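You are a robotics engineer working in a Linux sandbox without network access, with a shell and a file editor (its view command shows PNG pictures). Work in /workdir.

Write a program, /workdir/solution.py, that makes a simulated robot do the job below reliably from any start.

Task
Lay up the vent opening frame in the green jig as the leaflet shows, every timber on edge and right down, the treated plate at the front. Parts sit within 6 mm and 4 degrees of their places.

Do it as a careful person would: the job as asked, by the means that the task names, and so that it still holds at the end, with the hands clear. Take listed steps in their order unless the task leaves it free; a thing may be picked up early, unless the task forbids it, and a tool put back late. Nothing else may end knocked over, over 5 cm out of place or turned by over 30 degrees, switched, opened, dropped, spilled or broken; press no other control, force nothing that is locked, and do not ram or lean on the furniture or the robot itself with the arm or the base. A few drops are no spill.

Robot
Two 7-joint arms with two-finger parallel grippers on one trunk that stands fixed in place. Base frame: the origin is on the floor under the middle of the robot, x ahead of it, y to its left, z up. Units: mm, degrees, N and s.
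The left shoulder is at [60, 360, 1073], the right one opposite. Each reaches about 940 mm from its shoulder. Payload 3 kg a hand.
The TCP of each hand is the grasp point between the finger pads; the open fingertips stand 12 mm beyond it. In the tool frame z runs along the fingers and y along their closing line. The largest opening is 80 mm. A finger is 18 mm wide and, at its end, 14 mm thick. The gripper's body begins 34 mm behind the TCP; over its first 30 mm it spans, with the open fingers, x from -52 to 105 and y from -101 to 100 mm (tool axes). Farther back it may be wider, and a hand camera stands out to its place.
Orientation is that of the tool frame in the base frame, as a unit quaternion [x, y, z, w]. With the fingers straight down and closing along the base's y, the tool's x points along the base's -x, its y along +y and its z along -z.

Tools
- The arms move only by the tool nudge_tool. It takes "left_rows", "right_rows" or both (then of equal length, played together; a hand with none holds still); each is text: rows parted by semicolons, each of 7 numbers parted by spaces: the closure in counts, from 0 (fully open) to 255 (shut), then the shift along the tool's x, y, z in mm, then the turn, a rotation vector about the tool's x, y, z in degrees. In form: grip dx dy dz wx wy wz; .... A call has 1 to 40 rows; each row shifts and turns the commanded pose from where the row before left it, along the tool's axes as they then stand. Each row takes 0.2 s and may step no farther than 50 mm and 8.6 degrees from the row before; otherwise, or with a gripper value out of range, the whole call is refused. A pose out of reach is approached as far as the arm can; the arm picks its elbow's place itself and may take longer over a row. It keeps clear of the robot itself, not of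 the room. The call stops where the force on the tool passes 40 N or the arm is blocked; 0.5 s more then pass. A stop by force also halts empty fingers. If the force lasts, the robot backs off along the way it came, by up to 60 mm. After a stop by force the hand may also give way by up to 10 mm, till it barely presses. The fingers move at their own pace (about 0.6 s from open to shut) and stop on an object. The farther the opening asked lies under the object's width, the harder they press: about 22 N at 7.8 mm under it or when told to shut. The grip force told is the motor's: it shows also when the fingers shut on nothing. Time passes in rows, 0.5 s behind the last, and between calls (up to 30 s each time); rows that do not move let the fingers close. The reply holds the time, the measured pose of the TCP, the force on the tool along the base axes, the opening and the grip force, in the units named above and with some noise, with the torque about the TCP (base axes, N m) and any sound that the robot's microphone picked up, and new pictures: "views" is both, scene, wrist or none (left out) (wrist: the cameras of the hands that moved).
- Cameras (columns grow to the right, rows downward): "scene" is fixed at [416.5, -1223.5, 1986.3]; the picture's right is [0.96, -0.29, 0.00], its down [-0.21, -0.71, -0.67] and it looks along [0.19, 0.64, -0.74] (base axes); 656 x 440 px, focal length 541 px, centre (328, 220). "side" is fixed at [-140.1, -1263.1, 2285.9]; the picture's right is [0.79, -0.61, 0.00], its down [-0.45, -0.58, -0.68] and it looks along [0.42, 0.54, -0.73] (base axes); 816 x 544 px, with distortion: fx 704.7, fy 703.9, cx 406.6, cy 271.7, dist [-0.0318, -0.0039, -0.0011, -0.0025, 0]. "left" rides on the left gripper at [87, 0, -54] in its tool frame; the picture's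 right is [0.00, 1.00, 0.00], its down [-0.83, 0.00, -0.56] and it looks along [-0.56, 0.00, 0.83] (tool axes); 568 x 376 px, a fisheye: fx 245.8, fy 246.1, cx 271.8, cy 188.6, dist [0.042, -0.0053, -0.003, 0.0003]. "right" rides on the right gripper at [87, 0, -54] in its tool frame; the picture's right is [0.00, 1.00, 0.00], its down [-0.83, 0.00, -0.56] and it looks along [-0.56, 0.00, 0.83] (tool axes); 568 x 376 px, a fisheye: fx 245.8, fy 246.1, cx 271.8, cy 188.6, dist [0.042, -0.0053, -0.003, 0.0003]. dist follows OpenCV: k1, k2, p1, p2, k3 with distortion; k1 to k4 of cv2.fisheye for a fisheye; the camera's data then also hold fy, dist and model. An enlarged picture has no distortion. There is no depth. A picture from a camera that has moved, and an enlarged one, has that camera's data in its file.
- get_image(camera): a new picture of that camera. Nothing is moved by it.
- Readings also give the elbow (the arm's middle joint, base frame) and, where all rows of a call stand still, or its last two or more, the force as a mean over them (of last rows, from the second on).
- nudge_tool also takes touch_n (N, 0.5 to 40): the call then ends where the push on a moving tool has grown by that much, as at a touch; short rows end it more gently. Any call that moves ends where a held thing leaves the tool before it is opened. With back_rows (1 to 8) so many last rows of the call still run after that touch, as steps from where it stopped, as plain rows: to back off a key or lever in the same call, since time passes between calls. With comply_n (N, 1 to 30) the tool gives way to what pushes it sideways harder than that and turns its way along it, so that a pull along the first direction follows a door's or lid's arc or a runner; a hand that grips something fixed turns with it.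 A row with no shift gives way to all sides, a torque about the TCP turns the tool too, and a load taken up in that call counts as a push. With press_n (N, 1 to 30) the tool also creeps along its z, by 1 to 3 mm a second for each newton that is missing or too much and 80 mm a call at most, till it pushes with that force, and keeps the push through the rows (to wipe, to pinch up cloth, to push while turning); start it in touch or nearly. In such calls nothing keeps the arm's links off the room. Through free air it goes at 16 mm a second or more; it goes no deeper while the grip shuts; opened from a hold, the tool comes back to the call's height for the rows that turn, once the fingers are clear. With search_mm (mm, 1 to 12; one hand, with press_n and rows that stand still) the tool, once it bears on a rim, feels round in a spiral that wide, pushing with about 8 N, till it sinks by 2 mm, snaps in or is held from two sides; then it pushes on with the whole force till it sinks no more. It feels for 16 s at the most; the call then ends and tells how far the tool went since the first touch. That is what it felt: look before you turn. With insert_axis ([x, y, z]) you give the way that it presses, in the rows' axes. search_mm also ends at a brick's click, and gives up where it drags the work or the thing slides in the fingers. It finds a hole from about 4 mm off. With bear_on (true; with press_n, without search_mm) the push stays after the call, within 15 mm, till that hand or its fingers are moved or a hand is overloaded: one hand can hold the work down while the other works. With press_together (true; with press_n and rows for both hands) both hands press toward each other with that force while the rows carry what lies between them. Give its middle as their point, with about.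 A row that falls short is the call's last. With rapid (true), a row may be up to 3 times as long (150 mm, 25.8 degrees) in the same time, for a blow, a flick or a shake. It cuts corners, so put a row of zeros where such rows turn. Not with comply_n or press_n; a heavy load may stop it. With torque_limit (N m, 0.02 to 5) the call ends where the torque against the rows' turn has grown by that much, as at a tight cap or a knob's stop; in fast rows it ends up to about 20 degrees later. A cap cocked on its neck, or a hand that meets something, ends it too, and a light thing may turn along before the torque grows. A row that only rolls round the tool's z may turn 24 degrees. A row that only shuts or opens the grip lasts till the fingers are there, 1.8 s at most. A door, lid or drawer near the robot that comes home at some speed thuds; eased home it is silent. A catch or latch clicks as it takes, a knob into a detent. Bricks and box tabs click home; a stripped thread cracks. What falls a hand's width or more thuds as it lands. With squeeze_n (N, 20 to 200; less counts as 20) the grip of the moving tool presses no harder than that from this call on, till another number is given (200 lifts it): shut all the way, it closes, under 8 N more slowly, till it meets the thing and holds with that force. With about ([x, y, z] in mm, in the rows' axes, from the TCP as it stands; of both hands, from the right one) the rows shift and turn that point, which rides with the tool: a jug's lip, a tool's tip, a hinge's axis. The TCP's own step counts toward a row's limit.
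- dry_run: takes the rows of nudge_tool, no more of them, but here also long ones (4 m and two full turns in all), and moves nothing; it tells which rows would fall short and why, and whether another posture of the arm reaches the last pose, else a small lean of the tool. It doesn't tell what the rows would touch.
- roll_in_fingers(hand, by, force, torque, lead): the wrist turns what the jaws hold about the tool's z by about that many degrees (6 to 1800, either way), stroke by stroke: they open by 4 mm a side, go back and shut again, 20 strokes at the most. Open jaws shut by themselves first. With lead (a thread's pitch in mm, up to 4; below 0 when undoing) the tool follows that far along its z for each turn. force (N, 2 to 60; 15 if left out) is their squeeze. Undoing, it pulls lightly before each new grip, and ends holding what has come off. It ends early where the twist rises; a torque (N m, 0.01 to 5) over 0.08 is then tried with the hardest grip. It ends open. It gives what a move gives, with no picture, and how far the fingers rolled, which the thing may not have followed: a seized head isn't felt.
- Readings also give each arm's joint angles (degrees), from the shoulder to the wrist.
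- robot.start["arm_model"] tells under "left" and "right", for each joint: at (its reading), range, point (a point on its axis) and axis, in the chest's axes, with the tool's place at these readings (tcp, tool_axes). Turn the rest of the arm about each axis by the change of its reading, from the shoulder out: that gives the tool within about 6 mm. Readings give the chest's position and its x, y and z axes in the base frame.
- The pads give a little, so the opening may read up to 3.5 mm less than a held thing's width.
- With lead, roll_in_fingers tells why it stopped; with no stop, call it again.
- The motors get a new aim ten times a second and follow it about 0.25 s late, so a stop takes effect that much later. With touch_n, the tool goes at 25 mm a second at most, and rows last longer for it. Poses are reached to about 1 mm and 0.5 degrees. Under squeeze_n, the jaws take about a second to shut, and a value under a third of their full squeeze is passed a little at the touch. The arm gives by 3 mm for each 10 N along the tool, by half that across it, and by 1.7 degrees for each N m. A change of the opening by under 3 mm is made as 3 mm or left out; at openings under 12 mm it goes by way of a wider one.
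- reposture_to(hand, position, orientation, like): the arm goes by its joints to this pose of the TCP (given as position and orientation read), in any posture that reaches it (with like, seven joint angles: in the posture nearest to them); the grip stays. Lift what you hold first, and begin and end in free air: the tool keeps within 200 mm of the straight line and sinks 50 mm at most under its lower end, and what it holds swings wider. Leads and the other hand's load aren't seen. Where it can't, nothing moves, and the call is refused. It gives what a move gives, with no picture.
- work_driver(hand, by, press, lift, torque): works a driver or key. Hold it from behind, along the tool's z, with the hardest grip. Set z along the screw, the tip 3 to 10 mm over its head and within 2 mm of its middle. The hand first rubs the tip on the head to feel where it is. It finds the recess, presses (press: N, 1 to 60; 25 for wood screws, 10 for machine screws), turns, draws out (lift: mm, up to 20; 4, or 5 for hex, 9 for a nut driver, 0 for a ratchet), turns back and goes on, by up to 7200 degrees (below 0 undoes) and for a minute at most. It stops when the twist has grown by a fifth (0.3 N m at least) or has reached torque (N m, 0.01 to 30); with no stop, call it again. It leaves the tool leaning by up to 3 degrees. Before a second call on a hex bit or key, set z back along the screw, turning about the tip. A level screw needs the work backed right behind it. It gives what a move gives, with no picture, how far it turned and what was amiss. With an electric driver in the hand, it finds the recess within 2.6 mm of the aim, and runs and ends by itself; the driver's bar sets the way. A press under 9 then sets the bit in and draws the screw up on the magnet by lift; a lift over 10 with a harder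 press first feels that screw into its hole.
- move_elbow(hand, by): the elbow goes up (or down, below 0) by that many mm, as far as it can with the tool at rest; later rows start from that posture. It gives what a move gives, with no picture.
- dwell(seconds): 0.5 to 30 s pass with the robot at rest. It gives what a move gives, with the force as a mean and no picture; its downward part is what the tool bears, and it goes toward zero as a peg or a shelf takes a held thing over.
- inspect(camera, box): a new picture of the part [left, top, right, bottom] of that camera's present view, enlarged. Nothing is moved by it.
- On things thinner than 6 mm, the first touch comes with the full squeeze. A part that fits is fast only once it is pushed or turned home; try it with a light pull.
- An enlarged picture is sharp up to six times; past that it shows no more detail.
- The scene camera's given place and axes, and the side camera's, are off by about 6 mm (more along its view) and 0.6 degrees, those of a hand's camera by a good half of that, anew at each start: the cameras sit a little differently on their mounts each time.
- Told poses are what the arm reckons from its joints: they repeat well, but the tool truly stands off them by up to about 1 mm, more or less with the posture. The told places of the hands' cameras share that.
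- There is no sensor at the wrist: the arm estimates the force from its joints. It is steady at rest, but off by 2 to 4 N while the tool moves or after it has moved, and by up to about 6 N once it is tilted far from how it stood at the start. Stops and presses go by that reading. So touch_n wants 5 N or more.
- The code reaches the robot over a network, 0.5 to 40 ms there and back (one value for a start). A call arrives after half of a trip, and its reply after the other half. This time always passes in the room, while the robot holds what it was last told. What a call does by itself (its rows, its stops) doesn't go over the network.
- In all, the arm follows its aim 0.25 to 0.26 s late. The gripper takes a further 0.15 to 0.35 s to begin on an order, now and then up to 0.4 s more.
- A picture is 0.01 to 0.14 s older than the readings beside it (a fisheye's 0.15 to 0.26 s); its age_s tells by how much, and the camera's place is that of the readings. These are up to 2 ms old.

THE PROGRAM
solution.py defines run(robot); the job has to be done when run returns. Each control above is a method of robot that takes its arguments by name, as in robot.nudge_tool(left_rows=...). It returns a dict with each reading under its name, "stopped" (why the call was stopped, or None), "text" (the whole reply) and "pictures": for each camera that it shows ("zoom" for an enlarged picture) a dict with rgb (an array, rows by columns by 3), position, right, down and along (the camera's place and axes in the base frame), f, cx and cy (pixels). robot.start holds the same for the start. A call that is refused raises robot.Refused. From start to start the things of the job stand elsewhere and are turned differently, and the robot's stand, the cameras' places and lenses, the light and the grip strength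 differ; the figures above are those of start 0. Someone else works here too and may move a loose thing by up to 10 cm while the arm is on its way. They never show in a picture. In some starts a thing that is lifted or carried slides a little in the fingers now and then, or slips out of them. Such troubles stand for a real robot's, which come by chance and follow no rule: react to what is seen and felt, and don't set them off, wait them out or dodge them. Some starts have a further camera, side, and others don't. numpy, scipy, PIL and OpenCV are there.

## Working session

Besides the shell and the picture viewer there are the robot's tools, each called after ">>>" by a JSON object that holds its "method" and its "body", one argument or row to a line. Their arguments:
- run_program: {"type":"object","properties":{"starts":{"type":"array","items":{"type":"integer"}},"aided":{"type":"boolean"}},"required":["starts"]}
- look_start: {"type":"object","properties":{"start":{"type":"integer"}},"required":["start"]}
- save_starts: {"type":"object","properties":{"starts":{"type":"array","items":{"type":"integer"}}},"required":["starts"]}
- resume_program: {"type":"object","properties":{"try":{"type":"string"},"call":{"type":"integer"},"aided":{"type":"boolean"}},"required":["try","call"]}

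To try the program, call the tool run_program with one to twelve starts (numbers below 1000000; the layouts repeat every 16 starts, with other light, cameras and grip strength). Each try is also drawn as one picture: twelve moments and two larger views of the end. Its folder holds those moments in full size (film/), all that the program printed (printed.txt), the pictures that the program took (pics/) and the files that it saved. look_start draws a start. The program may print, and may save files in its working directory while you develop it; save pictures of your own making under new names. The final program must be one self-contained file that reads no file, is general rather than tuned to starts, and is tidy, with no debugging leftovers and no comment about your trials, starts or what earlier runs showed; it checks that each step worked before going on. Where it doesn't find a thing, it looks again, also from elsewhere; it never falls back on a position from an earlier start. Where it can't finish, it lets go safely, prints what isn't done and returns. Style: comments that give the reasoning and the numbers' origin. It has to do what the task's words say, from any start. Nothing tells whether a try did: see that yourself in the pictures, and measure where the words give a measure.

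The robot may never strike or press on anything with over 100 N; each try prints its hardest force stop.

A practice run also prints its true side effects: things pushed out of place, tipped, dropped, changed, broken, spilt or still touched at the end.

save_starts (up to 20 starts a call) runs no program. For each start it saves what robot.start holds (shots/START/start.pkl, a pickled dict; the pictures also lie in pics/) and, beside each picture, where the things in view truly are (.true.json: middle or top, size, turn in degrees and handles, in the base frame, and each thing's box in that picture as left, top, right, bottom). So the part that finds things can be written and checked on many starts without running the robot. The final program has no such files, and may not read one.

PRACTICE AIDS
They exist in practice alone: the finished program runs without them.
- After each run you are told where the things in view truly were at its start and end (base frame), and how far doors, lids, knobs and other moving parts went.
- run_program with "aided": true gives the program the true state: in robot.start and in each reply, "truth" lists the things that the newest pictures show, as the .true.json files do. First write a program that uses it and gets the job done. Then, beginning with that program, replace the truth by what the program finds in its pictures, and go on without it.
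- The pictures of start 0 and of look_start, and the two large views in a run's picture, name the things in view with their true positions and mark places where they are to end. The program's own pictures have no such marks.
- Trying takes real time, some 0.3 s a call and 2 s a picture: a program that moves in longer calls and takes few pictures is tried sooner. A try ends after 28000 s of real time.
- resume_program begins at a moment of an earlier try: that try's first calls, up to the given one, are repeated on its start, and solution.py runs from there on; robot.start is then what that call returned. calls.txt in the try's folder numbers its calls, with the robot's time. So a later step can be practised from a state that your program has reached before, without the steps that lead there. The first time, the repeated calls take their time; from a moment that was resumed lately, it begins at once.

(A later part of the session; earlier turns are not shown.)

```bash
cd /workdir && cat src/a_base.py src/b_boxes.py src/c_view.py
```

```text
"""Lays up the vent opening frame in the green jig.

The leaflet's order is: both plates, king studs, headers, jack studs, cripples, sill.
Every joint has 1 mm of play, so each hand first calibrates its camera against the jig.
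From then on all places are in the jig's frame: origin in the middle of its floor, x toward
the top plate, y to the left, z up. Units are mm, degrees and N.
"""
import collections
import contextlib
import functools
import itertools

import cv2
import numpy as np
from scipy.spatial.transform import Rotation

# ---------------------------------------------------------------- the work

THICK, HIGH = 38.0, 89.0        # section of a 2x4 on edge
WEIGHT = 0.0154                 # N for each mm of length: a plate weighs 7.4 N
CHAMFER = 3.0                   # eased edges along the grain
LENGTH = {"sole plate": 482.0, "top plate": 482.0, "king stud": 284.0, "header": 404.0,
          "jack stud": 206.0, "cripple": 70.0, "sill": 326.0}

# The jig, as measured with the hand cameras and by touch: an 18 mm board that carries a
# 20 mm fence and three blocks, all 38 mm high. Rows are x from, x to, y from, y to.
RIM, BENCH = 38.0, -18.0
INSIDE = np.array([182.0, 242.0])
JIG_PARTS = [(-202, -182, -242, 242), (182, 202, -242, 242), (-202, 202, 242, 262),
             (-202, 202, -262, -242), (-32, 64, -163, 163), (-142, -72, 20, 124),
             (-142, -72, -124, -20)]
JIG_BEVEL = 1.5
BOARD = np.array([214.0, 274.0])

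# ---------------------------------------------------------------- the robot

TIP = 12.2                      # fingertips beyond the TCP
SHOULDER = {"left": (60.0, 360.0, 1073.0), "right": (60.0, -360.0, 1073.0)}
# From the arm model: the wrist lies 207 mm behind the TCP and 88 mm beside the tool's axis,
# and at most 719 mm from the shoulder. The last joint turns from -209 to 119 degrees.
WRIST_BACK, WRIST_SIDE, WRIST_NEAR, WRIST_REACH = 207.0, 88.0, 260.0, 711.0
UPPER_ARM, FOREARM = 327.0, 393.0
LAST_JOINT = (-195.0, 105.0)
POSTURE = [0, 0, 0, 120, 0, 60, 0]     # elbow up, with the turning joints in mid-range
PARKING = {"left": (470.0, 590.0, 1200.0), "right": (470.0, -590.0, 1200.0)}
X, Y, Z = np.eye(3)
DOWN = np.diag([-1.0, 1.0, -1.0])   # fingers down, closing along y, camera toward the robot


def unit(v):
    return v / (np.linalg.norm(v, axis=-1, keepdims=True) + 1e-12)


def turn(axis, degrees):
    return cv2.Rodrigues(np.radians(degrees) * np.asarray(axis, float))[0]


def turn_of(matrix):
    """The rotation vector of a matrix, in degrees."""
    return Rotation.from_matrix(matrix).as_rotvec(degrees=True)


def axes_from(x, y):
    return np.array([x, y, np.cross(x, y)]).T


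def lattice(xs, ys, zs):
    return np.array(list(itertools.product(xs, ys, zs)), float)


class Pose:
    """A rigid transform: a place p and axes R (as columns)."""

    def __init__(self, p=(0, 0, 0), R=np.eye(3)):
        self.p, self.R = np.array(p, float), np.array(R, float)

    def __matmul__(self, other):
        return Pose(self.p + self.R @ other.p, self.R @ other.R)

    def inv(self):
        return Pose(-self.p @ self.R, self.R.T)

    def apply(self, points):
        return np.asarray(points, float) @ self.R.T + self.p

    def local(self, points):
        return (np.asarray(points, float) - self.p) @ self.R

    def shifted(self, by):
        return Pose(self.p + by, self.R)

    def nudged(self, step):
        """Moved by a shift (mm) and a turn (degrees), both along its own axes."""
        return self @ Pose(step[:3], turn(step[3:], 1.0))

    def turned(self, axis, degrees, about):
        R = turn(axis, degrees)
        return Pose(about + R @ (self.p - about), R @ self.R)

    def heading(self):
        return np.degrees(np.arctan2(self.R[1, 0], self.R[0, 0]))


# The hand camera's nominal mount in the tool frame: it looks 34.2 degrees off the fingers.
MOUNT = Pose((87, 0, -54), turn(Y, -34.2) @ turn(Z, 90))


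# ---------------------------------------------------------------- boxes

CORNERS = lattice((-1, 1), (-1, 1), (-1, 1))


class Box:
    """A cuboid. A timber's x runs along its length, y through it and z up its height."""

    def __init__(self, pose, half, kind=None):
        self.pose, self.half, self.kind = pose, np.array(half, float), kind

    @staticmethod
    def spanning(x0, x1, y0, y1, z0, z1):
        low, high = np.array([x0, y0, z0], float), np.array([x1, y1, z1], float)
        return Box(Pose((low + high) / 2), abs(high - low) / 2)

    @staticmethod
    def timber(kind, pose=Pose()):
        return Box(pose, (LENGTH[kind] / 2, THICK / 2, HIGH / 2), kind)

    def at(self, pose):
        return Box(pose, self.half, self.kind)

    def shifted(self, by):
        return self.at(self.pose.shifted(by))

    def corners(self):
        return self.pose.apply(CORNERS * self.half)

    def heights(self):
        z = self.corners()[:, 2]
        return z.min(), z.max()

    def extent(self, way):
        """Its size along a direction."""
        return 2 * abs(way @ self.pose.R) @ self.half

    def level(self):
        """Whether one of its faces lies level, within half a degree."""
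        return abs(self.pose.R[2]).max() > np.cos(np.radians(0.5))

    def tilt(self):
        return np.degrees(np.arccos(min(1.0, abs(self.pose.R[2, 2]))))


def stacked(boxes):
    return (np.array([b.pose.p for b in boxes]), np.array([b.pose.R for b in boxes]),
            np.array([b.half for b in boxes]))


def clearance(these, those):
    """For two stacks of boxes, the gap between each pair; below 0 they overlap.

    It is the widest gap along any of the 15 axes that can separate two cuboids. For pairs
    that are well apart along x, y or z, that distance will do.
    """
    (pa, Ra, ha), (pb, Rb, hb) = these, those
    wide_a, wide_b = (abs(Ra) @ ha[..., None])[..., 0], (abs(Rb) @ hb[..., None])[..., 0]
    gap = (abs(pb - pa[:, None]) - wide_a[:, None] - wide_b).max(-1)
    i, j = np.nonzero(gap < 35)
    a, b = Ra[i].transpose(0, 2, 1), Rb[j].transpose(0, 2, 1)
    axes = unit(np.concatenate([a, b, np.cross(a[:, :, None], b[:, None]).reshape(-1, 9, 3)], 1))
    apart = (abs(axes @ (pb[j] - pa[i])[..., None])
             - abs(axes @ Ra[i]) @ ha[i, :, None] - abs(axes @ Rb[j]) @ hb[j, :, None])
    proper = (axes ** 2).sum(-1) > 0.99     # parallel edges give no axis
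    gap[i, j] = np.where(proper, apart[..., 0], -np.inf).max(-1, initial=-np.inf)
    return gap


def gaps(these, those):
    return clearance(stacked(these), stacked(those))


def distances(points, boxes):
    """How far each point is from the nearest of the boxes."""
    p, R, half = stacked(boxes)
    return (abs((points - p[:, None]) @ R) - half[:, None]).max(-1).min(0)


def hidden(points, eye, boxes, margin=1.5, skip=0.02):
    """Which points have one of the boxes between them and the eye.

    The first part of the way is skipped, so that a box that merely touches doesn't hide.
    """
    if not boxes:
        return np.zeros(points.shape[:-1], bool)
    p, R, half = stacked(boxes)
    start = (points[None] - p[:, None]) @ R
    ray = (eye - points) @ R + 1e-9
    near, far = (-half[:, None] - margin - start) / ray, (half[:, None] + margin - start) / ray
    enter, leave = np.minimum(near, far).max(-1), np.maximum(near, far).min(-1)
    return (np.maximum(enter, skip) < np.minimum(leave, 1.0)).any(0)


JIG = [Box.spanning(*part, 0, RIM) for part in JIG_PARTS]
BASE = Box.spanning(-BOARD[0], BOARD[0], -BOARD[1], BOARD[1], BENCH, 0)
TABLE = Box.spanning(-2000, 2000, -2000, 2000, BENCH - 200, BENCH)
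FIXED = JIG + [BASE, TABLE]

# ---------------------------------------------------------------- pictures

# Parts of the fisheye picture to have enlarged, which also takes the distortion out.
WIDE, CLOSE = [100, 0, 444, 300], [130, 20, 414, 304]
TURNS = 12                      # edge directions told apart when searching
FAINT = 0.05                    # slope of the log colour per pixel that the grain reaches
WHITE = np.log(255 + 12)
WOOD = np.array([0.09, 0, -0.135])      # the median log colour of views of the jig, without a cast


class View:
    """An enlarged picture of a hand camera, and where in the jig's frame it was taken."""

    def __init__(self, picture, tcp, opening, frame=Pose(), error=np.zeros(6)):
        axes = np.array([picture["right"], picture["down"], picture["along"]]).T
        axes = Rotation.from_matrix(axes).as_matrix()
        # The camera's place is reckoned from the TCP, so that eye and hand share their errors.
        self.told = Pose(tcp + axes @ MOUNT.R.T @ MOUNT.p, axes)
        self.f, self.centre = picture["f"], np.array([picture["cx"], picture["cy"]])
        # In the logarithm an edge is as strong in the hand's shadow as in the light.
        self.log = np.log(cv2.GaussianBlur(picture["rgb"].astype(np.float32), (0, 0), 0.7) + 12)
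        self.free = self.past_gripper(opening, MOUNT.nudged(error))
        self.place(frame, error)
        self.cast, self.maps = np.zeros(3), None

    def place(self, frame, error):
        self.camera = frame.inv() @ self.told.nudged(error)

    def past_gripper(self, opening, mount):
        """The pixels that show neither the fingers nor the gripper's body."""
        free = np.ones(self.log.shape[:2], np.uint8)
        for side in (-1, 1):
            finger = [(x, side * (opening / 2 + y), z) for x in (-11, 12)
                      for y, z in ((-1, 13), (16, 13), (-1, -10), (2, -45), (34, -45))]
            outline = self.project(finger, mount).astype(np.int32)
            cv2.fillConvexPoly(free, cv2.convexHull(outline), 0)
        free[int(self.centre[1] + 0.68 * self.f):] = 0      # the body, 34 degrees off the axis
        return cv2.erode(free, np.ones((7, 7)), borderValue=0)

    def project(self, points, camera=None):
        q = (camera or self.camera).local(points)
        return q[..., :2] / np.maximum(q[..., 2:], 1.0) * self.f + self.centre

    def rays(self, pixels):
        flat = (pixels - self.centre) / self.f
        return np.concatenate([flat, np.ones_like(flat[..., :1])], -1) @ self.camera.R.T

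    def index(self, pixels):
        last = np.array(self.free.shape[::-1]) - 1
        column, row = np.moveaxis(np.clip(pixels + 0.5, 0, last).astype(int), -1, 0)
        return row, column

    def shows(self, points, blockers=()):
        return (self.free[self.index(self.project(points))] > 0) & ~hidden(
            points, self.camera.p, blockers)

    def colours(self, pixels):
        grid = pixels.reshape(len(pixels), -1, 2).astype(np.float32)
        found = cv2.remap(self.log, grid, None, cv2.INTER_LINEAR, borderMode=cv2.BORDER_REPLICATE)
        return found.reshape(*pixels.shape[:-1], 3)

    def hues(self, points):
        """The colours at these points, less the camera's cast. What is overexposed stays white."""
        return np.minimum(self.log[self.index(self.project(points))] - self.cast, WHITE)

    def slopes(self, points, along, span):
        """The colour's slope across edges through the points, at offsets up to span pixels.

        Returns the edges' pixels and normals, the offsets, and the slopes at these.
        """
        pixels = self.project(points)
        tangent = unit(self.project(points + along) - pixels)
        normal = tangent[:, ::-1] * (1, -1)
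        offsets = np.linspace(-span - 1, span + 1, int(4 * span) + 5)
        line = pixels[:, None] + offsets[:, None] * normal[:, None]
        profile = np.mean([self.colours(line + k * tangent[:, None]) for k in range(-4, 5, 2)], 0)
        return pixels, normal, offsets[2:-2], (profile[:, 4:] - profile[:, :-4]) / 2

    def edge_maps(self):
        """For each of TURNS directions, how surely (0 to 1) an edge passes each pixel."""
        if self.maps is None:
            # Pale wood in bright light comes out nearly white, so the highlights are spread.
            tones = self.log + 0.5 * np.exp(6 * (self.log - WHITE))
            gx, gy = (cv2.Sobel(tones, -1, *d) / 8 for d in ((1, 0), (0, 1)))
            xx, xy, yy = (cv2.GaussianBlur(g.sum(-1), (0, 0), 1.0)
                          for g in (gx * gx, gx * gy, gy * gy))
            power = np.hypot(xx - yy, 2 * xy)
            direction = np.arctan2(2 * xy, xx - yy) / 2 + np.pi / 2
            sure = power / (power + 2 * FAINT ** 2 + 0.5 * cv2.GaussianBlur(power, (0, 0), 2.5))
            self.maps = np.array([
                cv2.dilate(sure * np.cos(direction - k * np.pi / TURNS) ** 16, np.ones((3, 3)))
                for k in range(TURNS)], np.float32)
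        return self.maps

    def support(self, points, along):
        """How surely edges pass the points in these directions, and which are in view."""
        pixels = self.project(points)
        step = self.project(points + along) - pixels
        k = np.rint(np.arctan2(step[..., 1], step[..., 0]) * TURNS / np.pi).astype(int) % TURNS
        row, column = self.index(pixels)
        return self.edge_maps()[k, row, column], self.free[row, column] > 0


def peaks(offsets, strength):
    """The place and height of each row's best peak; those near the middle are preferred."""
    rows = np.arange(len(strength))
    weighted = strength * np.exp(-0.7 * (offsets / offsets[-1]) ** 2)
    inner = strength[:, 1:-1]
    crest = (inner >= strength[:, :-2]) & (inner >= strength[:, 2:])
    k = (weighted[:, 1:-1] * crest).argmax(1) + 1
    before, top, after = (strength[rows, k + i] for i in (-1, 0, 1))
    shift = np.clip((before - after) / (2 * (before - 2 * top + after) - 1e-9), -1, 1)
    return offsets[k] + shift * (offsets[1] - offsets[0]), top * crest[rows, k - 1]


def robust_fit(residuals, start, scale, stiffness):
    """Least squares that discounts residuals beyond scale; stiffness holds weak unknowns."""
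    x = np.array(start, float)
    for _ in range(4):
        r = residuals(x)
        J = np.array([(residuals(x + 0.05 * e) - r) / 0.05 for e in np.eye(len(x))]).T
        weighted = J.T / (1 + (r / scale) ** 2)
        hold = np.diag(np.broadcast_to(stiffness, x.shape))
        x -= np.linalg.solve(weighted @ J + hold, weighted @ r + hold @ (x - start))
    return x


# ---------------------------------------------------------------- finding the jig

def balance(views):
    """Takes the colour cast out of one camera's views of the jig, which show mostly wood."""
    colours = np.concatenate([view.log[view.free > 0] for view in views])
    cast = np.median(colours - colours[:, 1:2], 0) - WOOD
    for view in views:
        view.cast = cast - cast.max()
    return views[0].cast


def painted(colours):
    """Which colours are the jig's blue-green. Even treated wood has far less blue than red."""
    red, green, blue = np.moveaxis(colours, -1, 0)
    return (green > red + 0.1) & (blue > red - 0.05)


def spot_jig(view, heights):
    """The jig's frame within some mm, from its blue-green parts; None if it isn't in view."""
    step = 4.0
    best, frame = 0.45, None    # the jig itself matches by 0.7 and more
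    xs, ys = np.arange(-212, 213, step), np.arange(-272, 273, step)
    pattern = np.zeros((len(xs), len(ys)), np.float32)
    for x0, x1, y0, y1 in JIG_PARTS:
        pattern[np.ix_((xs > x0) & (xs < x1), (ys > y0) & (ys < y1))] = 1
    span = np.arange(-500, 501, step)
    grid = np.stack(np.meshgrid(span, span, [RIM], indexing="ij"), -1)[:, :, 0]
    ray = view.rays(np.array(view.free.shape[::-1]) / 2)
    for height, heading in itertools.product(heights, range(-30, 31, 2)):
        middle = view.camera.p + ray * (height - view.camera.p[2]) / ray[2]
        plane = Pose(middle, turn(Z, heading))
        points = plane.apply(grid)
        paint = np.where(view.shows(points), painted(view.hues(points)), pattern.mean())
        matches = cv2.matchTemplate(paint.astype(np.float32), pattern, cv2.TM_CCOEFF_NORMED)
        _, match, _, (j, i) = cv2.minMaxLoc(matches)
        if match > best:
            best, frame = match, plane @ Pose((span[i] - xs[0], span[j] - ys[0], 0))
    return frame


def jig_edges(eye):
    """Points on the outlines of the green parts as seen from eye, with outward normals.

    A side that faces the eye ends on the floor; one that doesn't, at its bevelled top.
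    """
    points, outward = [], []
    for part, axis, side in itertools.product(JIG, (0, 1), (-1, 1)):
        along, out = np.eye(3)[axis], side * np.eye(3)[1 - axis]
        reach = part.half[axis] - 8
        edge = part.pose.p + out * part.half + np.outer(np.arange(-reach, reach, 8), along)
        inside = (abs(edge[0, :2]) <= INSIDE + 1).all()
        facing = (eye - edge[0]) @ out / eye[2]
        if part.half[axis] < 15 or 0 < facing < 0.08 or (facing > 0 and not inside):
            continue
        if facing > 0:
            edge[:, 2] = 0
        else:
            edge[:, 2] = RIM
            edge += JIG_BEVEL * (unit(out - facing * Z) - out - Z)
        clear = ~hidden(edge + out, eye, [b for b in JIG if b is not part])
        points.append(edge[clear])
        outward.append(np.tile(out, (clear.sum(), 1)))
    return np.concatenate(points), np.concatenate(outward)


def centre_on_paint(views, frame):
    """Shifts the frame by up to 30 mm, to where the jig's outlines have paint inside them only.

    The fit of the edges must start from there, or it may take one edge for its neighbour.
    """
    shifts, score = lattice(*[range(-30, 31, 3)] * 2, range(-30, 31, 6)), 0
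    for view in views:
        view.place(frame, np.zeros(6))
        points, out = (rows[::3] for rows in jig_edges(view.camera.p))
        inner, outer = (points + way * out + shifts[:, None] for way in (-4, 4))
        change = 1 * painted(view.hues(inner)) - painted(view.hues(outer))
        score += (change * view.shows(inner) * view.shows(outer)).sum(1)
    return frame @ Pose(shifts[score.argmax()])


def calibrate(views, frame, height_known):
    """Fits the jig's frame and the camera's mounting error to the jig's edges in the views.

    Returns both, with the median miss in pixels. The camera's height on the hand and the
    jig's height can hardly be told apart, so one of them is held.
    """
    def settle(x):
        moved = frame.nudged([*x[:3], 0, 0, x[3]])
        for view in views:
            view.place(moved, x[4:10])
        return moved

    def residuals(x):
        settle(x)
        # Glare makes bright areas bleed over dark ones by the same amount at every edge.
        return np.concatenate([((view.project(points) - pixels) * normal).sum(1) + x[10]
                               for view, points, pixels, normal in found])

    x = np.zeros(11)
    stiffness = [1e-4, 1e-4, 1e6 if height_known else 1e-4, 1e-4] + [0.05] * 3 + [1.0] * 4
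    for span in (12, 8, 5, 3, 2):
        settle(x)
        found = []
        for view in views:
            points, out = jig_edges(view.camera.p)
            pixels, normal, offsets, slopes = view.slopes(points, np.cross(out, Z), span)
            # The paint has the least red, so red rises outward.
            sign = np.sign(((view.project(points + out) - pixels) * normal).sum(1))[:, None]
            red = np.exp(view.colours(pixels[:, None] + offsets[:, None] * normal[:, None]))[..., 0]
            shift, height = peaks(offsets, slopes[..., 0] * sign * np.sqrt(red / 100))
            good = view.shows(points) & (height > FAINT)
            found.append((view, points[good], (pixels + shift[:, None] * normal)[good],
                          (normal * sign)[good]))
        x = robust_fit(residuals, x, span / 4, stiffness)
    return settle(x), x[4:10], np.median(abs(residuals(x)))


def find_leaflet(views):
    """A box round the leaflet, an A3 sheet that leans back by 30 degrees behind the jig.

    Its outline is where paper, which has much blue in it, meets wood, which has little.
    """
    half, lean = np.array([210.0, 148.0]), Pose(R=turn(Y, 30)) @ Pose((0, 0, 148))
    rim = [(u, -1) for u in np.linspace(-0.95, 0.95, 12)]
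    rim += [(u, v) for u in (-1, 1) for v in np.linspace(-0.9, 0.9, 8)]
    best = np.array([320.0, 50.0, 0.0])
    for steps, band in (((20, 25, 5), 20), ((4, 5, 1), 8)):
        inner, outer = (lean.apply(np.insert(rim * (half + b), 0, 0, 1)) for b in (-band, band))
        places = best + np.array(list(itertools.product(range(-7, 8), repeat=3))) * steps
        turned = Rotation.from_euler("z", -places[:, 2], degrees=True).as_matrix()
        feet = np.insert(places[:, None, :2], 2, BENCH, 2)
        within, around, score = inner @ turned + feet, outer @ turned + feet, 0.0
        for view in views:
            paper, wood = (view.hues(points) for points in (within, around))
            step = np.clip(paper[..., 2] - wood[..., 2], -0.3, 0.3)
            white = np.ptp(paper, axis=-1) < 0.25
            shown = view.shows(within) & view.shows(around)
            score = score + (np.minimum(step, 0.3 * white) * shown).sum(1)
        best = places[score.argmax()]
    sheet = Pose((*best[:2], BENCH), turn(Z, best[2])) @ lean
    return Box(sheet @ Pose((30, 0, 0)), (38, *(half + 10)))
```

```bash
cd /workdir && cat src/d_timbers.py src/e_arm.py
```

```text
# ---------------------------------------------------------------- finding timbers

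CLEAR = 0.25                    # least clarity of a timber's edges for it to count as seen
BACKED = 0.25                   # least backing for it to count as found


@functools.lru_cache(None)
def outline(kind, most=16):
    """Points along a timber's 12 edges, in its own frame; at most so many on each.

    With them come the edge's direction, the normals of its two faces and its chamfer.
    A cripple is a short length of 2x4 with its grain, and so its chamfers, upright.
    """
    half, grain, rows = Box.timber(kind).half, 2 if kind == "cripple" else 0, []
    for axis, s, t in itertools.product(range(3), (-1, 1), (-1, 1)):
        along, one, other = np.roll(np.eye(3), -axis, 0) * [[1], [s], [t]]
        reach = half[axis] - 7
        for u in np.linspace(-reach, reach, int(np.clip(reach / 7 * most / 16, most / 4, most))):
            rows.append([(one + other) * half + u * along, along, one, other,
                         np.full(3, CHAMFER * (axis == grain))])
    return np.array(rows).transpose(1, 0, 2)


def evidence(kind, p, R, views, blockers=(), only=slice(None)):
    """For each pose (p, R): the support that the views give each edge point, and its weight.

    The edges round the upper face count most: the others are often shaded or covered. A ridge
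    between two faces that take the light alike shows only where it is part of the silhouette.
    """
    points, along, one, other, chamfer = (a[only] for a in outline(kind))
    turned = R.transpose(0, 2, 1)
    points = (points - 0.4 * chamfer * (one + other)) @ turned + p[:, None]
    along, one, other = along @ turned, one @ turned, other @ turned
    total, count, contrast = 0.0, 0.0, (one - other)[..., 2] ** 2
    for view in views:
        sight = view.camera.p - points
        support, seen = view.support(points, along)
        first, second = (sight * one).sum(-1) > 0, (sight * other).sum(-1) > 0
        seen &= first | second
        if blockers:
            # An edge that already belongs to a blocker can't be counted again.
            covered = hidden(points.reshape(-1, 3), view.camera.p, blockers, margin=3, skip=0)
            seen &= ~covered.reshape(seen.shape)
        seen = seen * np.where(first & second, np.minimum(1.3 * contrast, 1), 1)
        total, count = total + support * seen, count + seen
    upper = np.maximum(one[..., 2], other[..., 2]) > 0.6
    return total / (count + 1e-9), np.minimum(count, 2) * np.where(upper, 0.5, 0.15)


def log_odds(support):
    """An edge that is seen speaks for a pose, and one that is missing strongly against it."""
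    return np.log((support + 0.1) / 0.4)


def merit(kind, p, R, views, blockers=()):
    support, weight = evidence(kind, p, R, views, blockers)
    _, along, *_ = outline(kind)
    # The ends alone tell the kinds apart, so they weigh more than their length.
    stretch = np.where(along[:, 0] > 0, LENGTH[kind] / (along[:, 0] > 0).sum() * 4, 20.0)
    return (log_odds(support) * weight * stretch).sum(-1)


def girth(kind):
    return 2 * (LENGTH[kind] + HIGH)


def backing(timber, views, blockers):
    """The merit for each mm of outline: 0.7 if it is clear, up to 0.2 if made of other edges."""
    kind, pose = timber.kind, timber.pose
    return merit(kind, pose.p[None], pose.R[None], views, blockers)[0] / girth(kind)


def refine(timber, views, blockers=(), spans=(6, 4, 2.5), free=(0, 1, 2, 3, 4, 5), most=16):
    """Moves the timber till its edges lie on those in the views.

    Only the free ones of its six motions are fitted. Also returns the clarity (0 to 1) of
    the faintest of the four edges round its upper face; three of them must be in view.
    """
    points, along, one, other, chamfer = outline(timber.kind, most)
    pose, basis = timber.pose, np.eye(6)[list(free)]
    for span in spans:
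        found, hits, looks = [], np.zeros(len(points)), np.zeros(len(points))
        upper = np.maximum(one @ pose.R[2], other @ pose.R[2]) > 0.6
        for view in views:
            sight = unit(pose.local(view.camera.p) - points)
            first, second = ((sight * face).sum(1, keepdims=True) for face in (one, other))
            # A chamfer has two edges. Both are looked for together, if both can be seen.
            a, b = points - chamfer * other, points - chamfer * one
            bevel = first + second > 0
            a, b = np.where(bevel | (first > 0), a, b), np.where(bevel | (second > 0), b, a)
            seen = (np.maximum(first, second)[:, 0] > 0.03) & view.shows(pose.apply(a), blockers)
            if not seen.any():
                continue
            way = along[seen] @ pose.R.T
            pixels, normal, offsets, slopes = view.slopes(pose.apply(a[seen]), way, span)
            twin = view.slopes(pose.apply(b[seen]), way, span)[3]
            strength = sum(np.sqrt(np.linalg.norm(s, axis=-1)) for s in (slopes, twin)) / 2
            shift, height = peaks(offsets, strength)
            sure = height ** 4 / (height ** 4 + FAINT ** 2)
            hits[seen] += sure
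            looks[seen] += 1
            found.append((view, a[seen], pixels + shift[:, None] * normal,
                          normal * (sure * np.where(upper[seen], 1.0, 0.5))[:, None]))
        if not found:
            return timber, 0.0

        def residuals(x):
            moved = pose.nudged(x @ basis)
            return np.concatenate([((view.project(moved.apply(a)) - pixels) * normal).sum(1)
                                   for view, a, pixels, normal in found])

        pose = pose.nudged(robust_fit(residuals, np.zeros(len(basis)), span / 4, 0.1) @ basis)
    axis = abs(pose.R[2]).argmax()
    face = (one + other)[:, axis] * pose.R[2, axis] > 0
    # A ridge, or a joint with a flush neighbour, may hardly show: it has the benefit of the doubt.
    flush = distances(pose.apply(points + 5 * (one + other)) - 9 * Z, [TABLE, *blockers]) < 0
    hits = np.maximum(hits, 0.3 * looks * (flush | (abs((one - other) @ pose.R[2]) < 0.5)))
    edges = [face & ((one + other) @ way > 0) for i in range(3) if i != axis
             for way in (np.eye(3)[i], -np.eye(3)[i])]
    clarities = [hits[edge].sum() / looks[edge].sum() for edge in edges if looks[edge].sum() > 1]
    return timber.at(pose), min(clarities) if len(clarities) > 2 else 0.0


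def straight_edges(views, region):
    """The straight edges within the region that several views agree on, best first.

    An edge in one view spans a plane; two such planes meet in a line, which the other
    views must bear out. Each comes as its two end points.
    """
    fans = []
    for view in views:
        gray = np.clip((view.log[..., 1:].mean(-1) - 2.5) * 80, 0, 255).astype(np.uint8)
        ends = cv2.createLineSegmentDetector(cv2.LSD_REFINE_STD, 0.8, 0.6, 1.0).detect(gray)[0]
        ends = np.zeros((0, 2, 2)) if ends is None else ends.reshape(-1, 2, 2)
        long = np.linalg.norm(ends[:, 0] - ends[:, 1], axis=1) > 22
        fans.append(unit(view.rays(ends[long & (view.free[view.index(ends.mean(1))] > 0)])))
    lines = []
    for (one, rays), (other, others) in itertools.permutations(zip(views, fans), 2):
        normals = unit(np.cross(others[:, 0], others[:, 1]))
        depth = (normals @ (other.camera.p - one.camera.p)) / (rays @ normals.T + 1e-9)
        ends = one.camera.p + depth.transpose(0, 2, 1)[..., None] * rays[:, None]
        sight = unit(ends.mean(2) - other.camera.p)
        spread = (others[:, 0] * others[:, 1]).sum(-1)
        within = (sight[..., None, :] * others).sum(-1).min(-1) > spread
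        across = abs(unit(np.cross(rays[:, 0], rays[:, 1])) @ normals.T) < np.cos(np.radians(6))
        inside = (abs(region.pose.local(ends)) < region.half).all((-1, -2))
        level = abs(unit(ends[:, :, 1] - ends[:, :, 0])[..., 2]) < 0.7
        lines.append(ends[within & across & inside & level])
    lines = np.concatenate(lines)
    way = lines[:, 1:] - lines[:, :1]
    points = lines[:, :1] + np.linspace(0, 1, 10)[:, None] * way
    agreed = sum((support - 0.4) * seen for support, seen in
                 (view.support(points, unit(way)) for view in views)).mean(1)
    worth = agreed * np.sqrt(np.linalg.norm(way[:, 0], axis=1))
    kept = []
    while len(kept) < 150 and len(worth) and worth.max() > 1.5:
        start, end = lines[worth.argmax()]
        kept.append((start, end))
        beside = np.linalg.norm(np.cross(lines - start, unit(end - start)), axis=-1).max(1)
        apart = np.linalg.norm(lines.mean(1) - (start + end) / 2, axis=1)
        worth[(beside < 6) & (apart < np.linalg.norm(end - start) / 2 + 10)] = 0
    return kept


def guesses(kind, start, end, views):
    """The best poses of a timber that has this line as one of its edges."""
    half, way, middle = Box.timber(kind).half, unit(end - start), (start + end) / 2
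    side = unit(np.cross(Z, way))
    rolls = np.array([turn(way, roll) @ axes_from(way, side) for roll in range(0, 360, 5)])
    for axis in (0, 2) if kind == "cripple" else (0,):
        if np.linalg.norm(end - start) > 2 * half[axis] + 25:
            continue
        R = np.tile(np.roll(rolls, axis, 2), (2, 1, 1))
        corner = np.repeat(np.roll([[0, 1, 1], [0, -1, 1]], axis, 1), len(rolls), 0) * (half - 1)
        p = middle - (R @ corner[..., None])[..., 0]
        points, along, *_ = outline(kind)
        near = (along[:, axis] > 0) & (abs(points[:, axis]) < 60)
        support, weight = evidence(kind, p, R, views, only=near)
        score = ((support - 0.3) * weight).sum(1)
        score[p[:, 2] - abs(R[:, 2]) @ half < BENCH - 10] = -np.inf
        score[::18] *= 1.2      # most timbers end up on a face
        for _ in range(3):
            k = score.argmax()
            if score[k] > 0:
                slid = p[k] + np.outer(np.arange(-half[axis], half[axis], 3.0), way)
                merits = merit(kind, slid, np.tile(R[k], (len(slid), 1, 1)), views)
                yield merits.max(), Pose(slid[merits.argmax()], R[k])
            score[np.linalg.norm(p - p[k], axis=1) < 15] = -np.inf


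def by_outline(kinds, views, region):
    """Guesses at timbers that stand on the bench.

    The edges of all views are laid over each other in the plane of the upper face, and
    its rectangle is tried at every place and heading.
    """
    step = 2.0
    size = int(2 * np.linalg.norm(region.half[:2]) / step)
    span = (np.arange(size) - size / 2) * step
    grid = np.stack(np.meshgrid(span, span, [BENCH + HIGH]), -1)[:, :, 0]
    inside = (abs(grid[..., :2]) < region.half[:2]).all(-1)
    origin = np.append(region.pose.p[:2], 0)
    odds = np.zeros((TURNS, size, size), np.float32)
    for k in range(TURNS):
        seen = [view.support(grid[inside] + origin, turn(Z, 180 * k / TURNS) @ X) for view in views]
        count = sum(free for _, free in seen)
        support = sum(support * free for support, free in seen) / np.maximum(count, 1)
        odds[k][inside] = log_odds(support) * np.minimum(count, 2)
    hits = []
    for heading in range(180):
        warp = cv2.getRotationMatrix2D((size / 2, size / 2), heading, 1)
        ways = [cv2.warpAffine(odds[round(a * TURNS / 180) % TURNS], warp, (size, size))
                for a in (heading, heading + 90)]
        for kind in set(kinds):
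            half = np.rint((Box.timber(kind).half[:2] - 1) / step).astype(int)
            score = 0.0
            for i, way in enumerate(ways):
                window = np.where(np.arange(2) == i, 2 * half[i] - 3, 1)
                # As in merit, a short side counts for at least 80 mm.
                side = cv2.blur(way, tuple(window.tolist())) * max(half[i], 20)
                score = score + np.roll(side, half[1 - i], i) + np.roll(side, -half[1 - i], i)
            for _ in range(3):
                _, best, _, (u, v) = cv2.minMaxLoc(score)
                cv2.circle(score, (u, v), 12, 0, -1)
                R = turn(Z, heading)
                middle = origin + R @ (span[u], span[v], BENCH + HIGH / 2)
                hits.append((best, kind, Pose(middle, R)))
    return distinct(hits, 8)


def distinct(hits, most):
    """Of (score, kind, pose): for each kind, the best that aren't nearly the same place."""
    kept = {}
    for score, kind, pose in sorted(hits, key=lambda hit: -hit[0]):
        guess, others = Box.timber(kind, pose), kept.setdefault(kind, [])
        if score > 0 and len(others) < most and gaps([guess], FIXED).min() > -9 and not any(
                same_place(guess, other, 12) for other in others):
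            others.append(guess)
    return [guess for others in kept.values() for guess in others]


def by_edges(kinds, views, region, known):
    """Guesses at timbers that lie anyhow, from their straight edges."""
    return distinct([(score, kind, pose) for a, b in straight_edges(views, region)
                     if gaps([Box(Pose((a + b) / 2), (0, 0, 0))], JIG + known).min() > 2
                     for kind in set(kinds) for score, pose in guesses(kind, a, b, views)
                     if gaps([Box.timber(kind, pose)], FIXED + known).min() > -9], 30)


def same_place(one, other, tolerance):
    apart = np.linalg.norm(one.corners()[:, None] - other.corners(), axis=-1)
    return apart.min(1).max() < tolerance


def levelled(timber, solids):
    """The timber turned square onto its lowest face, at rest on what is under it."""
    R = timber.pose.R
    axis = abs(R[2]).argmax()
    up = R[:, axis] * np.sign(R[2, axis])
    square = turn(unit(np.cross(up, Z)), np.degrees(np.arccos(min(up[2], 1.0)))) @ R
    # The upper face is what was seen best, so its middle stays where it is.
    top = timber.pose.p + up * timber.half[axis]
    levels = [b.heights()[1] + 2 * timber.half[axis] for b in solids]
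    top[2] = min(levels, key=lambda z: abs(z - top[2]))
    return timber.at(Pose(top - Z * timber.half[axis], square)), axis


def fits(guess, views, known):
    """The guess fitted freely and, if it is nearly level, also fitted as lying level."""
    free = refine(guess, views, JIG + known)[0] if not guess.level() else guess
    yield free
    level, axis = levelled(free, FIXED + known)
    if abs(free.pose.R[2]).max() > np.cos(np.radians(20)) and same_place(free, level, 30):
        yield refine(level, views, JIG + known, free=[(axis + 1) % 3, (axis + 2) % 3, axis + 3])[0]


def at_rest(timber, solids):
    """Whether the timber's middle lies over the places where it touches the solids."""
    skin = lattice(*(np.linspace(-half, half, int(half / 4)) for half in timber.half))
    skin = timber.pose.apply(skin[(abs(skin) > timber.half - 1).any(1)])
    feet = skin[distances(skin, solids) < 6, :2].astype(np.float32)
    middle = timber.pose.p[:2]
    return len(feet) > 0 and cv2.pointPolygonTest(cv2.convexHull(feet), middle, True) > -12


def choose(candidates, kinds, views, known, props):
    """The best supported set of candidates that can all be there at once, and at rest.

    The props are timbers that may still be there, covered by what has fallen on them.
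< truncated lines 291-343 >
... views, blockers):
    """On how much of the timber's faces the views show the jig instead."""
    spread = (-1, -0.6, 0, 0.6, 1)
    points = lattice((-1, *np.linspace(-0.8, 0.8, 9), 1), spread, spread)
    points = timber.pose.apply(points[(abs(points) == 1).sum(1) == 1] * timber.half)
    colours = colours_at(points, views, [timber, *blockers])
    return painted(colours).sum() / (len(colours) + 1)


def in_fingers(held, view, pushed):
    """Where a held timber sits now, from a view in the tool's frame, and how well that fits.

    The pads fix its side faces, so it can only have swung between them, or slid down, or
    up if it was pushed. This shows in the width and taper of its top face, which is some
    50 mm from the camera.
    """
    points, along, one, other, chamfer = outline(held.kind, 64)
    top = (np.maximum(one[:, 2], other[:, 2]) > 0) & (abs(points[:, 0]) < 150)
    upward = one[:, 2:] > 0
    outer = (points - chamfer * np.where(upward, one, other))[top]
    inner = (points - chamfer * np.where(upward, other, one))[top]
    down = -held.pose.R[:, 2]

    def best(slides, swings, skews):
        # A little sideways play takes up what is left of the camera's mounting error.
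        play = np.outer(np.arange(-0.9, 1, 0.3), Y)
        moves = (np.outer(slides, down)[:, None] + play).reshape(-1, 1, 3)
        found = []
        for swing, skew in itertools.product(swings, skews):
            swung = Pose(R=turn(Y, swing) @ turn(down, skew)) @ held.pose
            way = along[top] @ swung.R.T
            outline_seen, seen = view.support(swung.apply(outer) + moves, way)
            chamfer_seen, _ = view.support(swung.apply(inner) + moves, way)
            scores = ((2 * outline_seen + chamfer_seen) * seen).sum(1) / (3 * seen.sum(1) + 30)
            k = scores.argmax()
            found.append((scores[k] * (1 - abs(swing) / 60), moves[k, 0] @ down, swing))
        return max(found)

    _, slide, swing = best(np.arange(-8 if pushed else -1, 24, 0.5), np.arange(-15, 15.1, 0.5), [0])
    score, slide, swing = best(slide + np.arange(-2, 2.1, 0.25), swing + np.arange(-2, 2.1, 0.2),
                               np.arange(-0.6, 0.7, 0.2))
    return held.at((Pose(R=turn(Y, swing)) @ held.pose).shifted(slide * down)), score


# ---------------------------------------------------------------- the arms

class Mishap(Exception):
    """Things aren't as they were thought to be around this place: look there again."""

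    def __init__(self, why, place):
        super().__init__(why)
        self.place = np.array(place, float)


class Stuck(Exception):
    """There is no way to go on."""


@functools.lru_cache(None)
def hand_parts(opening):
    """The hand in the tool's frame; its underside was measured by touch."""
    tips = [Box(Pose((0, side * (opening / 2 + 7), -11)), (9.5, 7, 11 + TIP)) for side in (-1, 1)]
    backs = [Box(Pose((0, side * (opening / 2 + 13), -12), turn(X, side * 12)), (10.5, 7, 23))
             for side in (-1, 1)]
    return tips + backs + [Box.spanning(-22, 22, -101, 101, -70, -34),      # body
                           Box.spanning(-52, 0, -101, 101, -70, -42),       # its cable socket
                           Box.spanning(72, 106, -35, 35, -70, -45),        # camera
                           Box.spanning(-60, 120, -105, 105, -150, -70),
                           Box.spanning(-110, 110, -110, 110, -270, -150)]  # wrist


def hand_boxes(tool, opening):
    return [box.at(tool @ box.pose) for box in hand_parts(opening)]


def hand_room(tools, opening, solids):
    """For each pose of the tool, how far each part of the hand stays from the solids."""
    p, R, half = stacked(hand_parts(opening))
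    places, axes = np.array([tool.p for tool in tools]), np.array([tool.R for tool in tools])
    parts = ((p @ axes.transpose(0, 2, 1) + places[:, None]).reshape(-1, 3),
             (axes[:, None] @ R).reshape(-1, 3, 3), np.tile(half, (len(tools), 1)))
    return clearance(parts, stacked(solids)).min(1).reshape(len(tools), -1)


class Arm:
    """One arm. Its poses are in the jig's frame, as this arm's own camera has found it."""

    def __init__(self, robot, name):
        self.robot, self.name = robot, name
        self.side = 1 if name == "left" else -1
        self.frame = Pose()
        self.error, self.cast = np.zeros(6), np.zeros(3)    # of its camera's mount and colours
        self.read(robot.start)
        self.aim = self.told    # the commanded pose, which the rows move on from
        self.opening = 80.0
        self.held = None        # the timber in the fingers, in the tool's frame

    def read(self, reply):
        axes = Rotation.from_quat(reply[self.name + "_orientation"]).as_matrix()
        self.told = Pose(reply[self.name + "_position"], axes)
        self.width = reply[self.name + "_gripper_width"]
        self.force = np.array(reply[self.name + "_wrist_force"])
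        self.joints = np.array(reply[self.name + "_joint angles"])

    @property
    def pose(self):
        return self.frame.inv() @ self.told

    @property
    def shoulder(self):
        return self.frame.local(SHOULDER[self.name])

    def twist(self, R):
        """The hand's turn about the vertical, counted the way in which the wrist has room."""
        M = R @ DOWN
        angle = np.degrees(np.arctan2(M[1, 0] - M[0, 1], M[0, 0] + M[1, 1]))
        return (135 - self.side * angle) % 360 - 135

    def reaches(self, pose):
        """Whether the arm gets there; the pose may hold several places."""
        way = pose.p - WRIST_BACK * pose.R[:, 2] - self.shoulder
        x, y, z = (way @ pose.R).T
        aside = np.hypot(x, y) - WRIST_SIDE
        stretch = np.hypot(z, aside)
        if stretch.max() > WRIST_REACH or stretch.min() < WRIST_NEAR:
            return False
        # With the elbow up, the hand can't bend back much beyond the line of the forearm.
        cosine = (stretch ** 2 + FOREARM ** 2 - UPPER_ARM ** 2) / (2 * stretch * FOREARM)
        if np.degrees(np.arctan2(aside, z) - np.arccos(cosine)).min() < 12:
            return False
        last = -self.side * np.degrees(np.arctan2(way[..., 1], way[..., 0])) - self.twist(pose.R)
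        return LAST_JOINT[0] < last.min() and last.max() < LAST_JOINT[1]

    def between(self, one, other, part):
        """The pose part of the way from one to the other, never through the wrist's dead end."""
        swing = self.side * (self.twist(one.R) - self.twist(other.R))
        rest = turn_of(one.R.T @ turn(Z, -swing) @ other.R)
        R = turn(Z, part * swing) @ one.R @ turn(rest, part)
        return Pose(one.p + part * (other.p - one.p), R)

    def rows(self, poses, step, spin):
        """Rows through the poses, of step mm and spin degrees at most, easing in and out."""
        path = [self.aim] + [self.frame @ pose for pose in poses]
        marks = np.cumsum([0] + [
            max(np.linalg.norm(b.p - a.p) / step, 1e-3,
                2 * np.linalg.norm(turn_of(a.R.T @ self.between(a, b, 0.5).R)) / spin)
            for a, b in zip(path, path[1:])])
        count = int(np.ceil(marks[-1])) + 2 * (marks[-1] > 0.3)
        speeds = np.minimum(np.minimum(np.arange(count), np.arange(count)[::-1]) + 1, 3)
        rows, last = [], path[0]
        for mark in np.cumsum(speeds) / speeds.sum() * marks[-1]:
            k = min(np.searchsorted(marks, mark), len(poses))
            part = (mark - marks[k - 1]) / (marks[k] - marks[k - 1])
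            pose = self.between(path[k - 1], path[k], part)
            change, last = last.inv() @ pose, pose
            rows.append([*change.p, *turn_of(change.R)])
        return rows

    def words(self, rows):
        closure = round(255 * (1 - self.opening / 80))
        text = "; ".join(f"{closure} " + " ".join(f"{v:.4f}" for v in row) for row in rows)
        return {self.name + "_rows": text}

    def play(self, rows, **options):
        """Runs the rows and tells whether they were stopped."""
        for i in range(0, len(rows), 40):
            reply = self.robot.nudge_tool(**self.words(rows[i:i + 40]), **options)
            self.read(reply)
            for row in rows[i:i + 40]:
                self.aim = self.aim.nudged(row)
            off = self.aim.inv() @ self.told
            twisted = np.linalg.norm(turn_of(off.R))
            # A stop, or a row out of reach, ends the call and leaves the aim about at the tool.
            stopped = reply["stopped"] or "out of reach" in reply["text"]
            if stopped or "press_n" in options or np.linalg.norm(off.p) > 8 or twisted > 4:
                self.aim = Pose(self.told.p, self.told.R if twisted > 1 else self.aim.R)
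            gone = "left the tool" in (reply["stopped"] or "")
            if self.held and (gone or self.width < self.held.extent(Y) - 6):
                place, self.held = (self.pose @ self.held.pose).p, None
                raise Mishap("a timber slipped from the fingers", place)
            if stopped:
                return True
        return False

    def move(self, *poses, step=40.0, spin=7.5):
        """Goes through free air."""
        if self.play(self.rows(poses, step, spin)):
            raise Mishap("the arm was held up", self.pose.p)
        # A pose is met within 0.5 mm, so what stays over several moves is a slip of the aim.
        off = self.aim.inv() @ self.told
        self.aim = self.aim.nudged([*(0.5 * off.p), *(0.25 * turn_of(off.R))])

    def feel(self, *poses, force, step=5.0, spin=2.0):
        """Goes slowly and tells whether a push of this force has stopped it."""
        return self.play(self.rows(poses, step, spin), touch_n=force)

    def grip(self, opening):
        """Sets the fingers, and waits out their 0.75 s of delay and 0.6 s of travel."""
        if opening != self.opening:
            self.opening = opening
            self.play([np.zeros(6)] * 6)

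    def drawn_in(self, pose):
        """The pose, moved toward the shoulder as far as it takes to come within reach."""
        inward = unit((self.shoulder - pose.p) * (1, 1, 0))
        nearer = (pose.shifted(pull * inward) for pull in range(0, 400, 10))
        return next(filter(self.reaches, nearer), pose)

    def travel(self, pose, height):
        """Takes the empty hand to the pose, by way of this height."""
        here = self.pose
        if np.linalg.norm((here.p - pose.p)[:2]) < 15 and abs(turn_of(here.R.T @ pose.R)).max() < 5:
            return self.move(pose)
        # A hand that leans far hangs lower than its fingers.
        height += max(p.p[2] - TIP - box.heights()[0]
                      for p in (here, pose) for box in hand_boxes(p, 80))
        up, over = (p.shifted(Z * max(height - p.p[2], 0)) for p in (here, pose))
        if here.p[2] < height:
            self.move(self.drawn_in(up))
        way = (self.between(up, over, part) for part in np.linspace(0.1, 1, 10))
        self.move(*map(self.drawn_in, way))
        if pose.p[2] < height:
            self.move(pose)

    def wound_up(self):
        """Near the shoulder, joints 1 and 3 line up and may wind against each other."""
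        return abs(self.joints[[0, 2, 4]]).max() > 95

    def unwind(self):
        """Goes to the parking place by the joints, into a posture with room to all sides."""
        self.read(self.robot.reposture_to(hand=self.name, position=list(PARKING[self.name]),
                                          orientation=[0, 1, 0, 0], like=POSTURE))
        self.aim = self.told

    def picture(self, box=WIDE, frame=None):
        # Pictures are up to 0.26 s old, so the arm must have stood for that long.
        self.play([np.zeros(6)] * 2)
        reply = self.robot.inspect(camera=self.name, box=box)
        view = View(reply["pictures"]["zoom"], self.told.p, self.width,
                    frame or self.frame, self.error)
        view.cast = self.cast
        return view

    def look(self, eye, points, height, weights=None):
        """A view of the points from the eye, or from as near to it as the arm reaches."""
        options, here = [], self.twist(self.pose.R)
        inward = unit((self.shoulder - eye) * (1, 1, 0))
        for pull, twist, lean in itertools.product(
                range(0, 400, 20), range(-30, 181, 30), range(-30, 31, 15)):
            R = turn(Z, -self.side * twist) @ DOWN @ turn(Y, lean)
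            pose = Pose(eye + pull * inward - R @ MOUNT.p, R)
            if self.reaches(pose):
                u, v, w = (pose @ MOUNT).local(points).T
                # The wide picture, less its lower part, where the fingers are.
                shown = (abs(u) < 0.97 * w) & (v > -1.25 * w) & (v < 0.35 * w)
                cost = pull + 0.2 * (abs(twist - here) + abs(lean))
                options.append((cost - 400 * np.average(shown, weights=weights), pose))
        if not options:
            raise Stuck(f"the {self.name} hand can't look at {np.round(eye)}")
        self.travel(min(options, key=lambda option: option[0])[1], height)
        return self.picture()

    def scan(self, eyes, points, height):
        """A view from each eye, turned toward those points that have been seen least so far."""
        views, seen = [], np.zeros(len(points))
        for eye in eyes:
            views.append(self.look(np.array(eye, float), points, height, 0.3 ** seen))
            seen += views[-1].shows(points)
        return views

    def take(self, timber):
        """Shuts the fingers on the timber. They centre it and square it up."""
        seat = self.pose.inv() @ timber.pose
        across = abs(seat.R[1]).argmax()
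        self.grip(0.0)
        if abs(self.width - 2 * timber.half[across]) > 5:
            raise Mishap("the fingers didn't find the timber's sides", timber.pose.p)
        normal = seat.R[:, across] * np.sign(seat.R[1, across])
        square = turn(unit(np.cross(normal, Y)), np.degrees(np.arccos(min(normal[1], 1.0))))
        self.held = timber.at(Pose(square @ seat.p * (1, 0, 1), square @ seat.R))

    def check_hold(self, pushed=False):
        """Looks how the held timber sits in the fingers; tells by how many degrees it swung."""
        if self.held.kind == "cripple":
            return 0.0          # too short to swing, and for its edges to tell
        now, score = in_fingers(self.held, self.picture(CLOSE, self.told), pushed)
        swing = turn_of(now.pose.R @ self.held.pose.R.T)[1]
        # A true fit scores 0.3 and more, and errs by up to 1.5 mm and 1 degree.
        if score < 0.25 or (abs(swing) < 1.2 and np.linalg.norm(now.pose.p - self.held.pose.p) < 2):
            return 0.0
        self.held = now
        return swing

    def holding(self, pose):
        """The tool's pose that puts the held timber at this pose."""
        return pose @ self.held.pose.inv()

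    def carried(self):
        return self.held.at(self.pose @ self.held.pose)

    def let_go(self, opening):
        timber, self.held = self.carried(), None
        self.grip(opening)
        return timber
```

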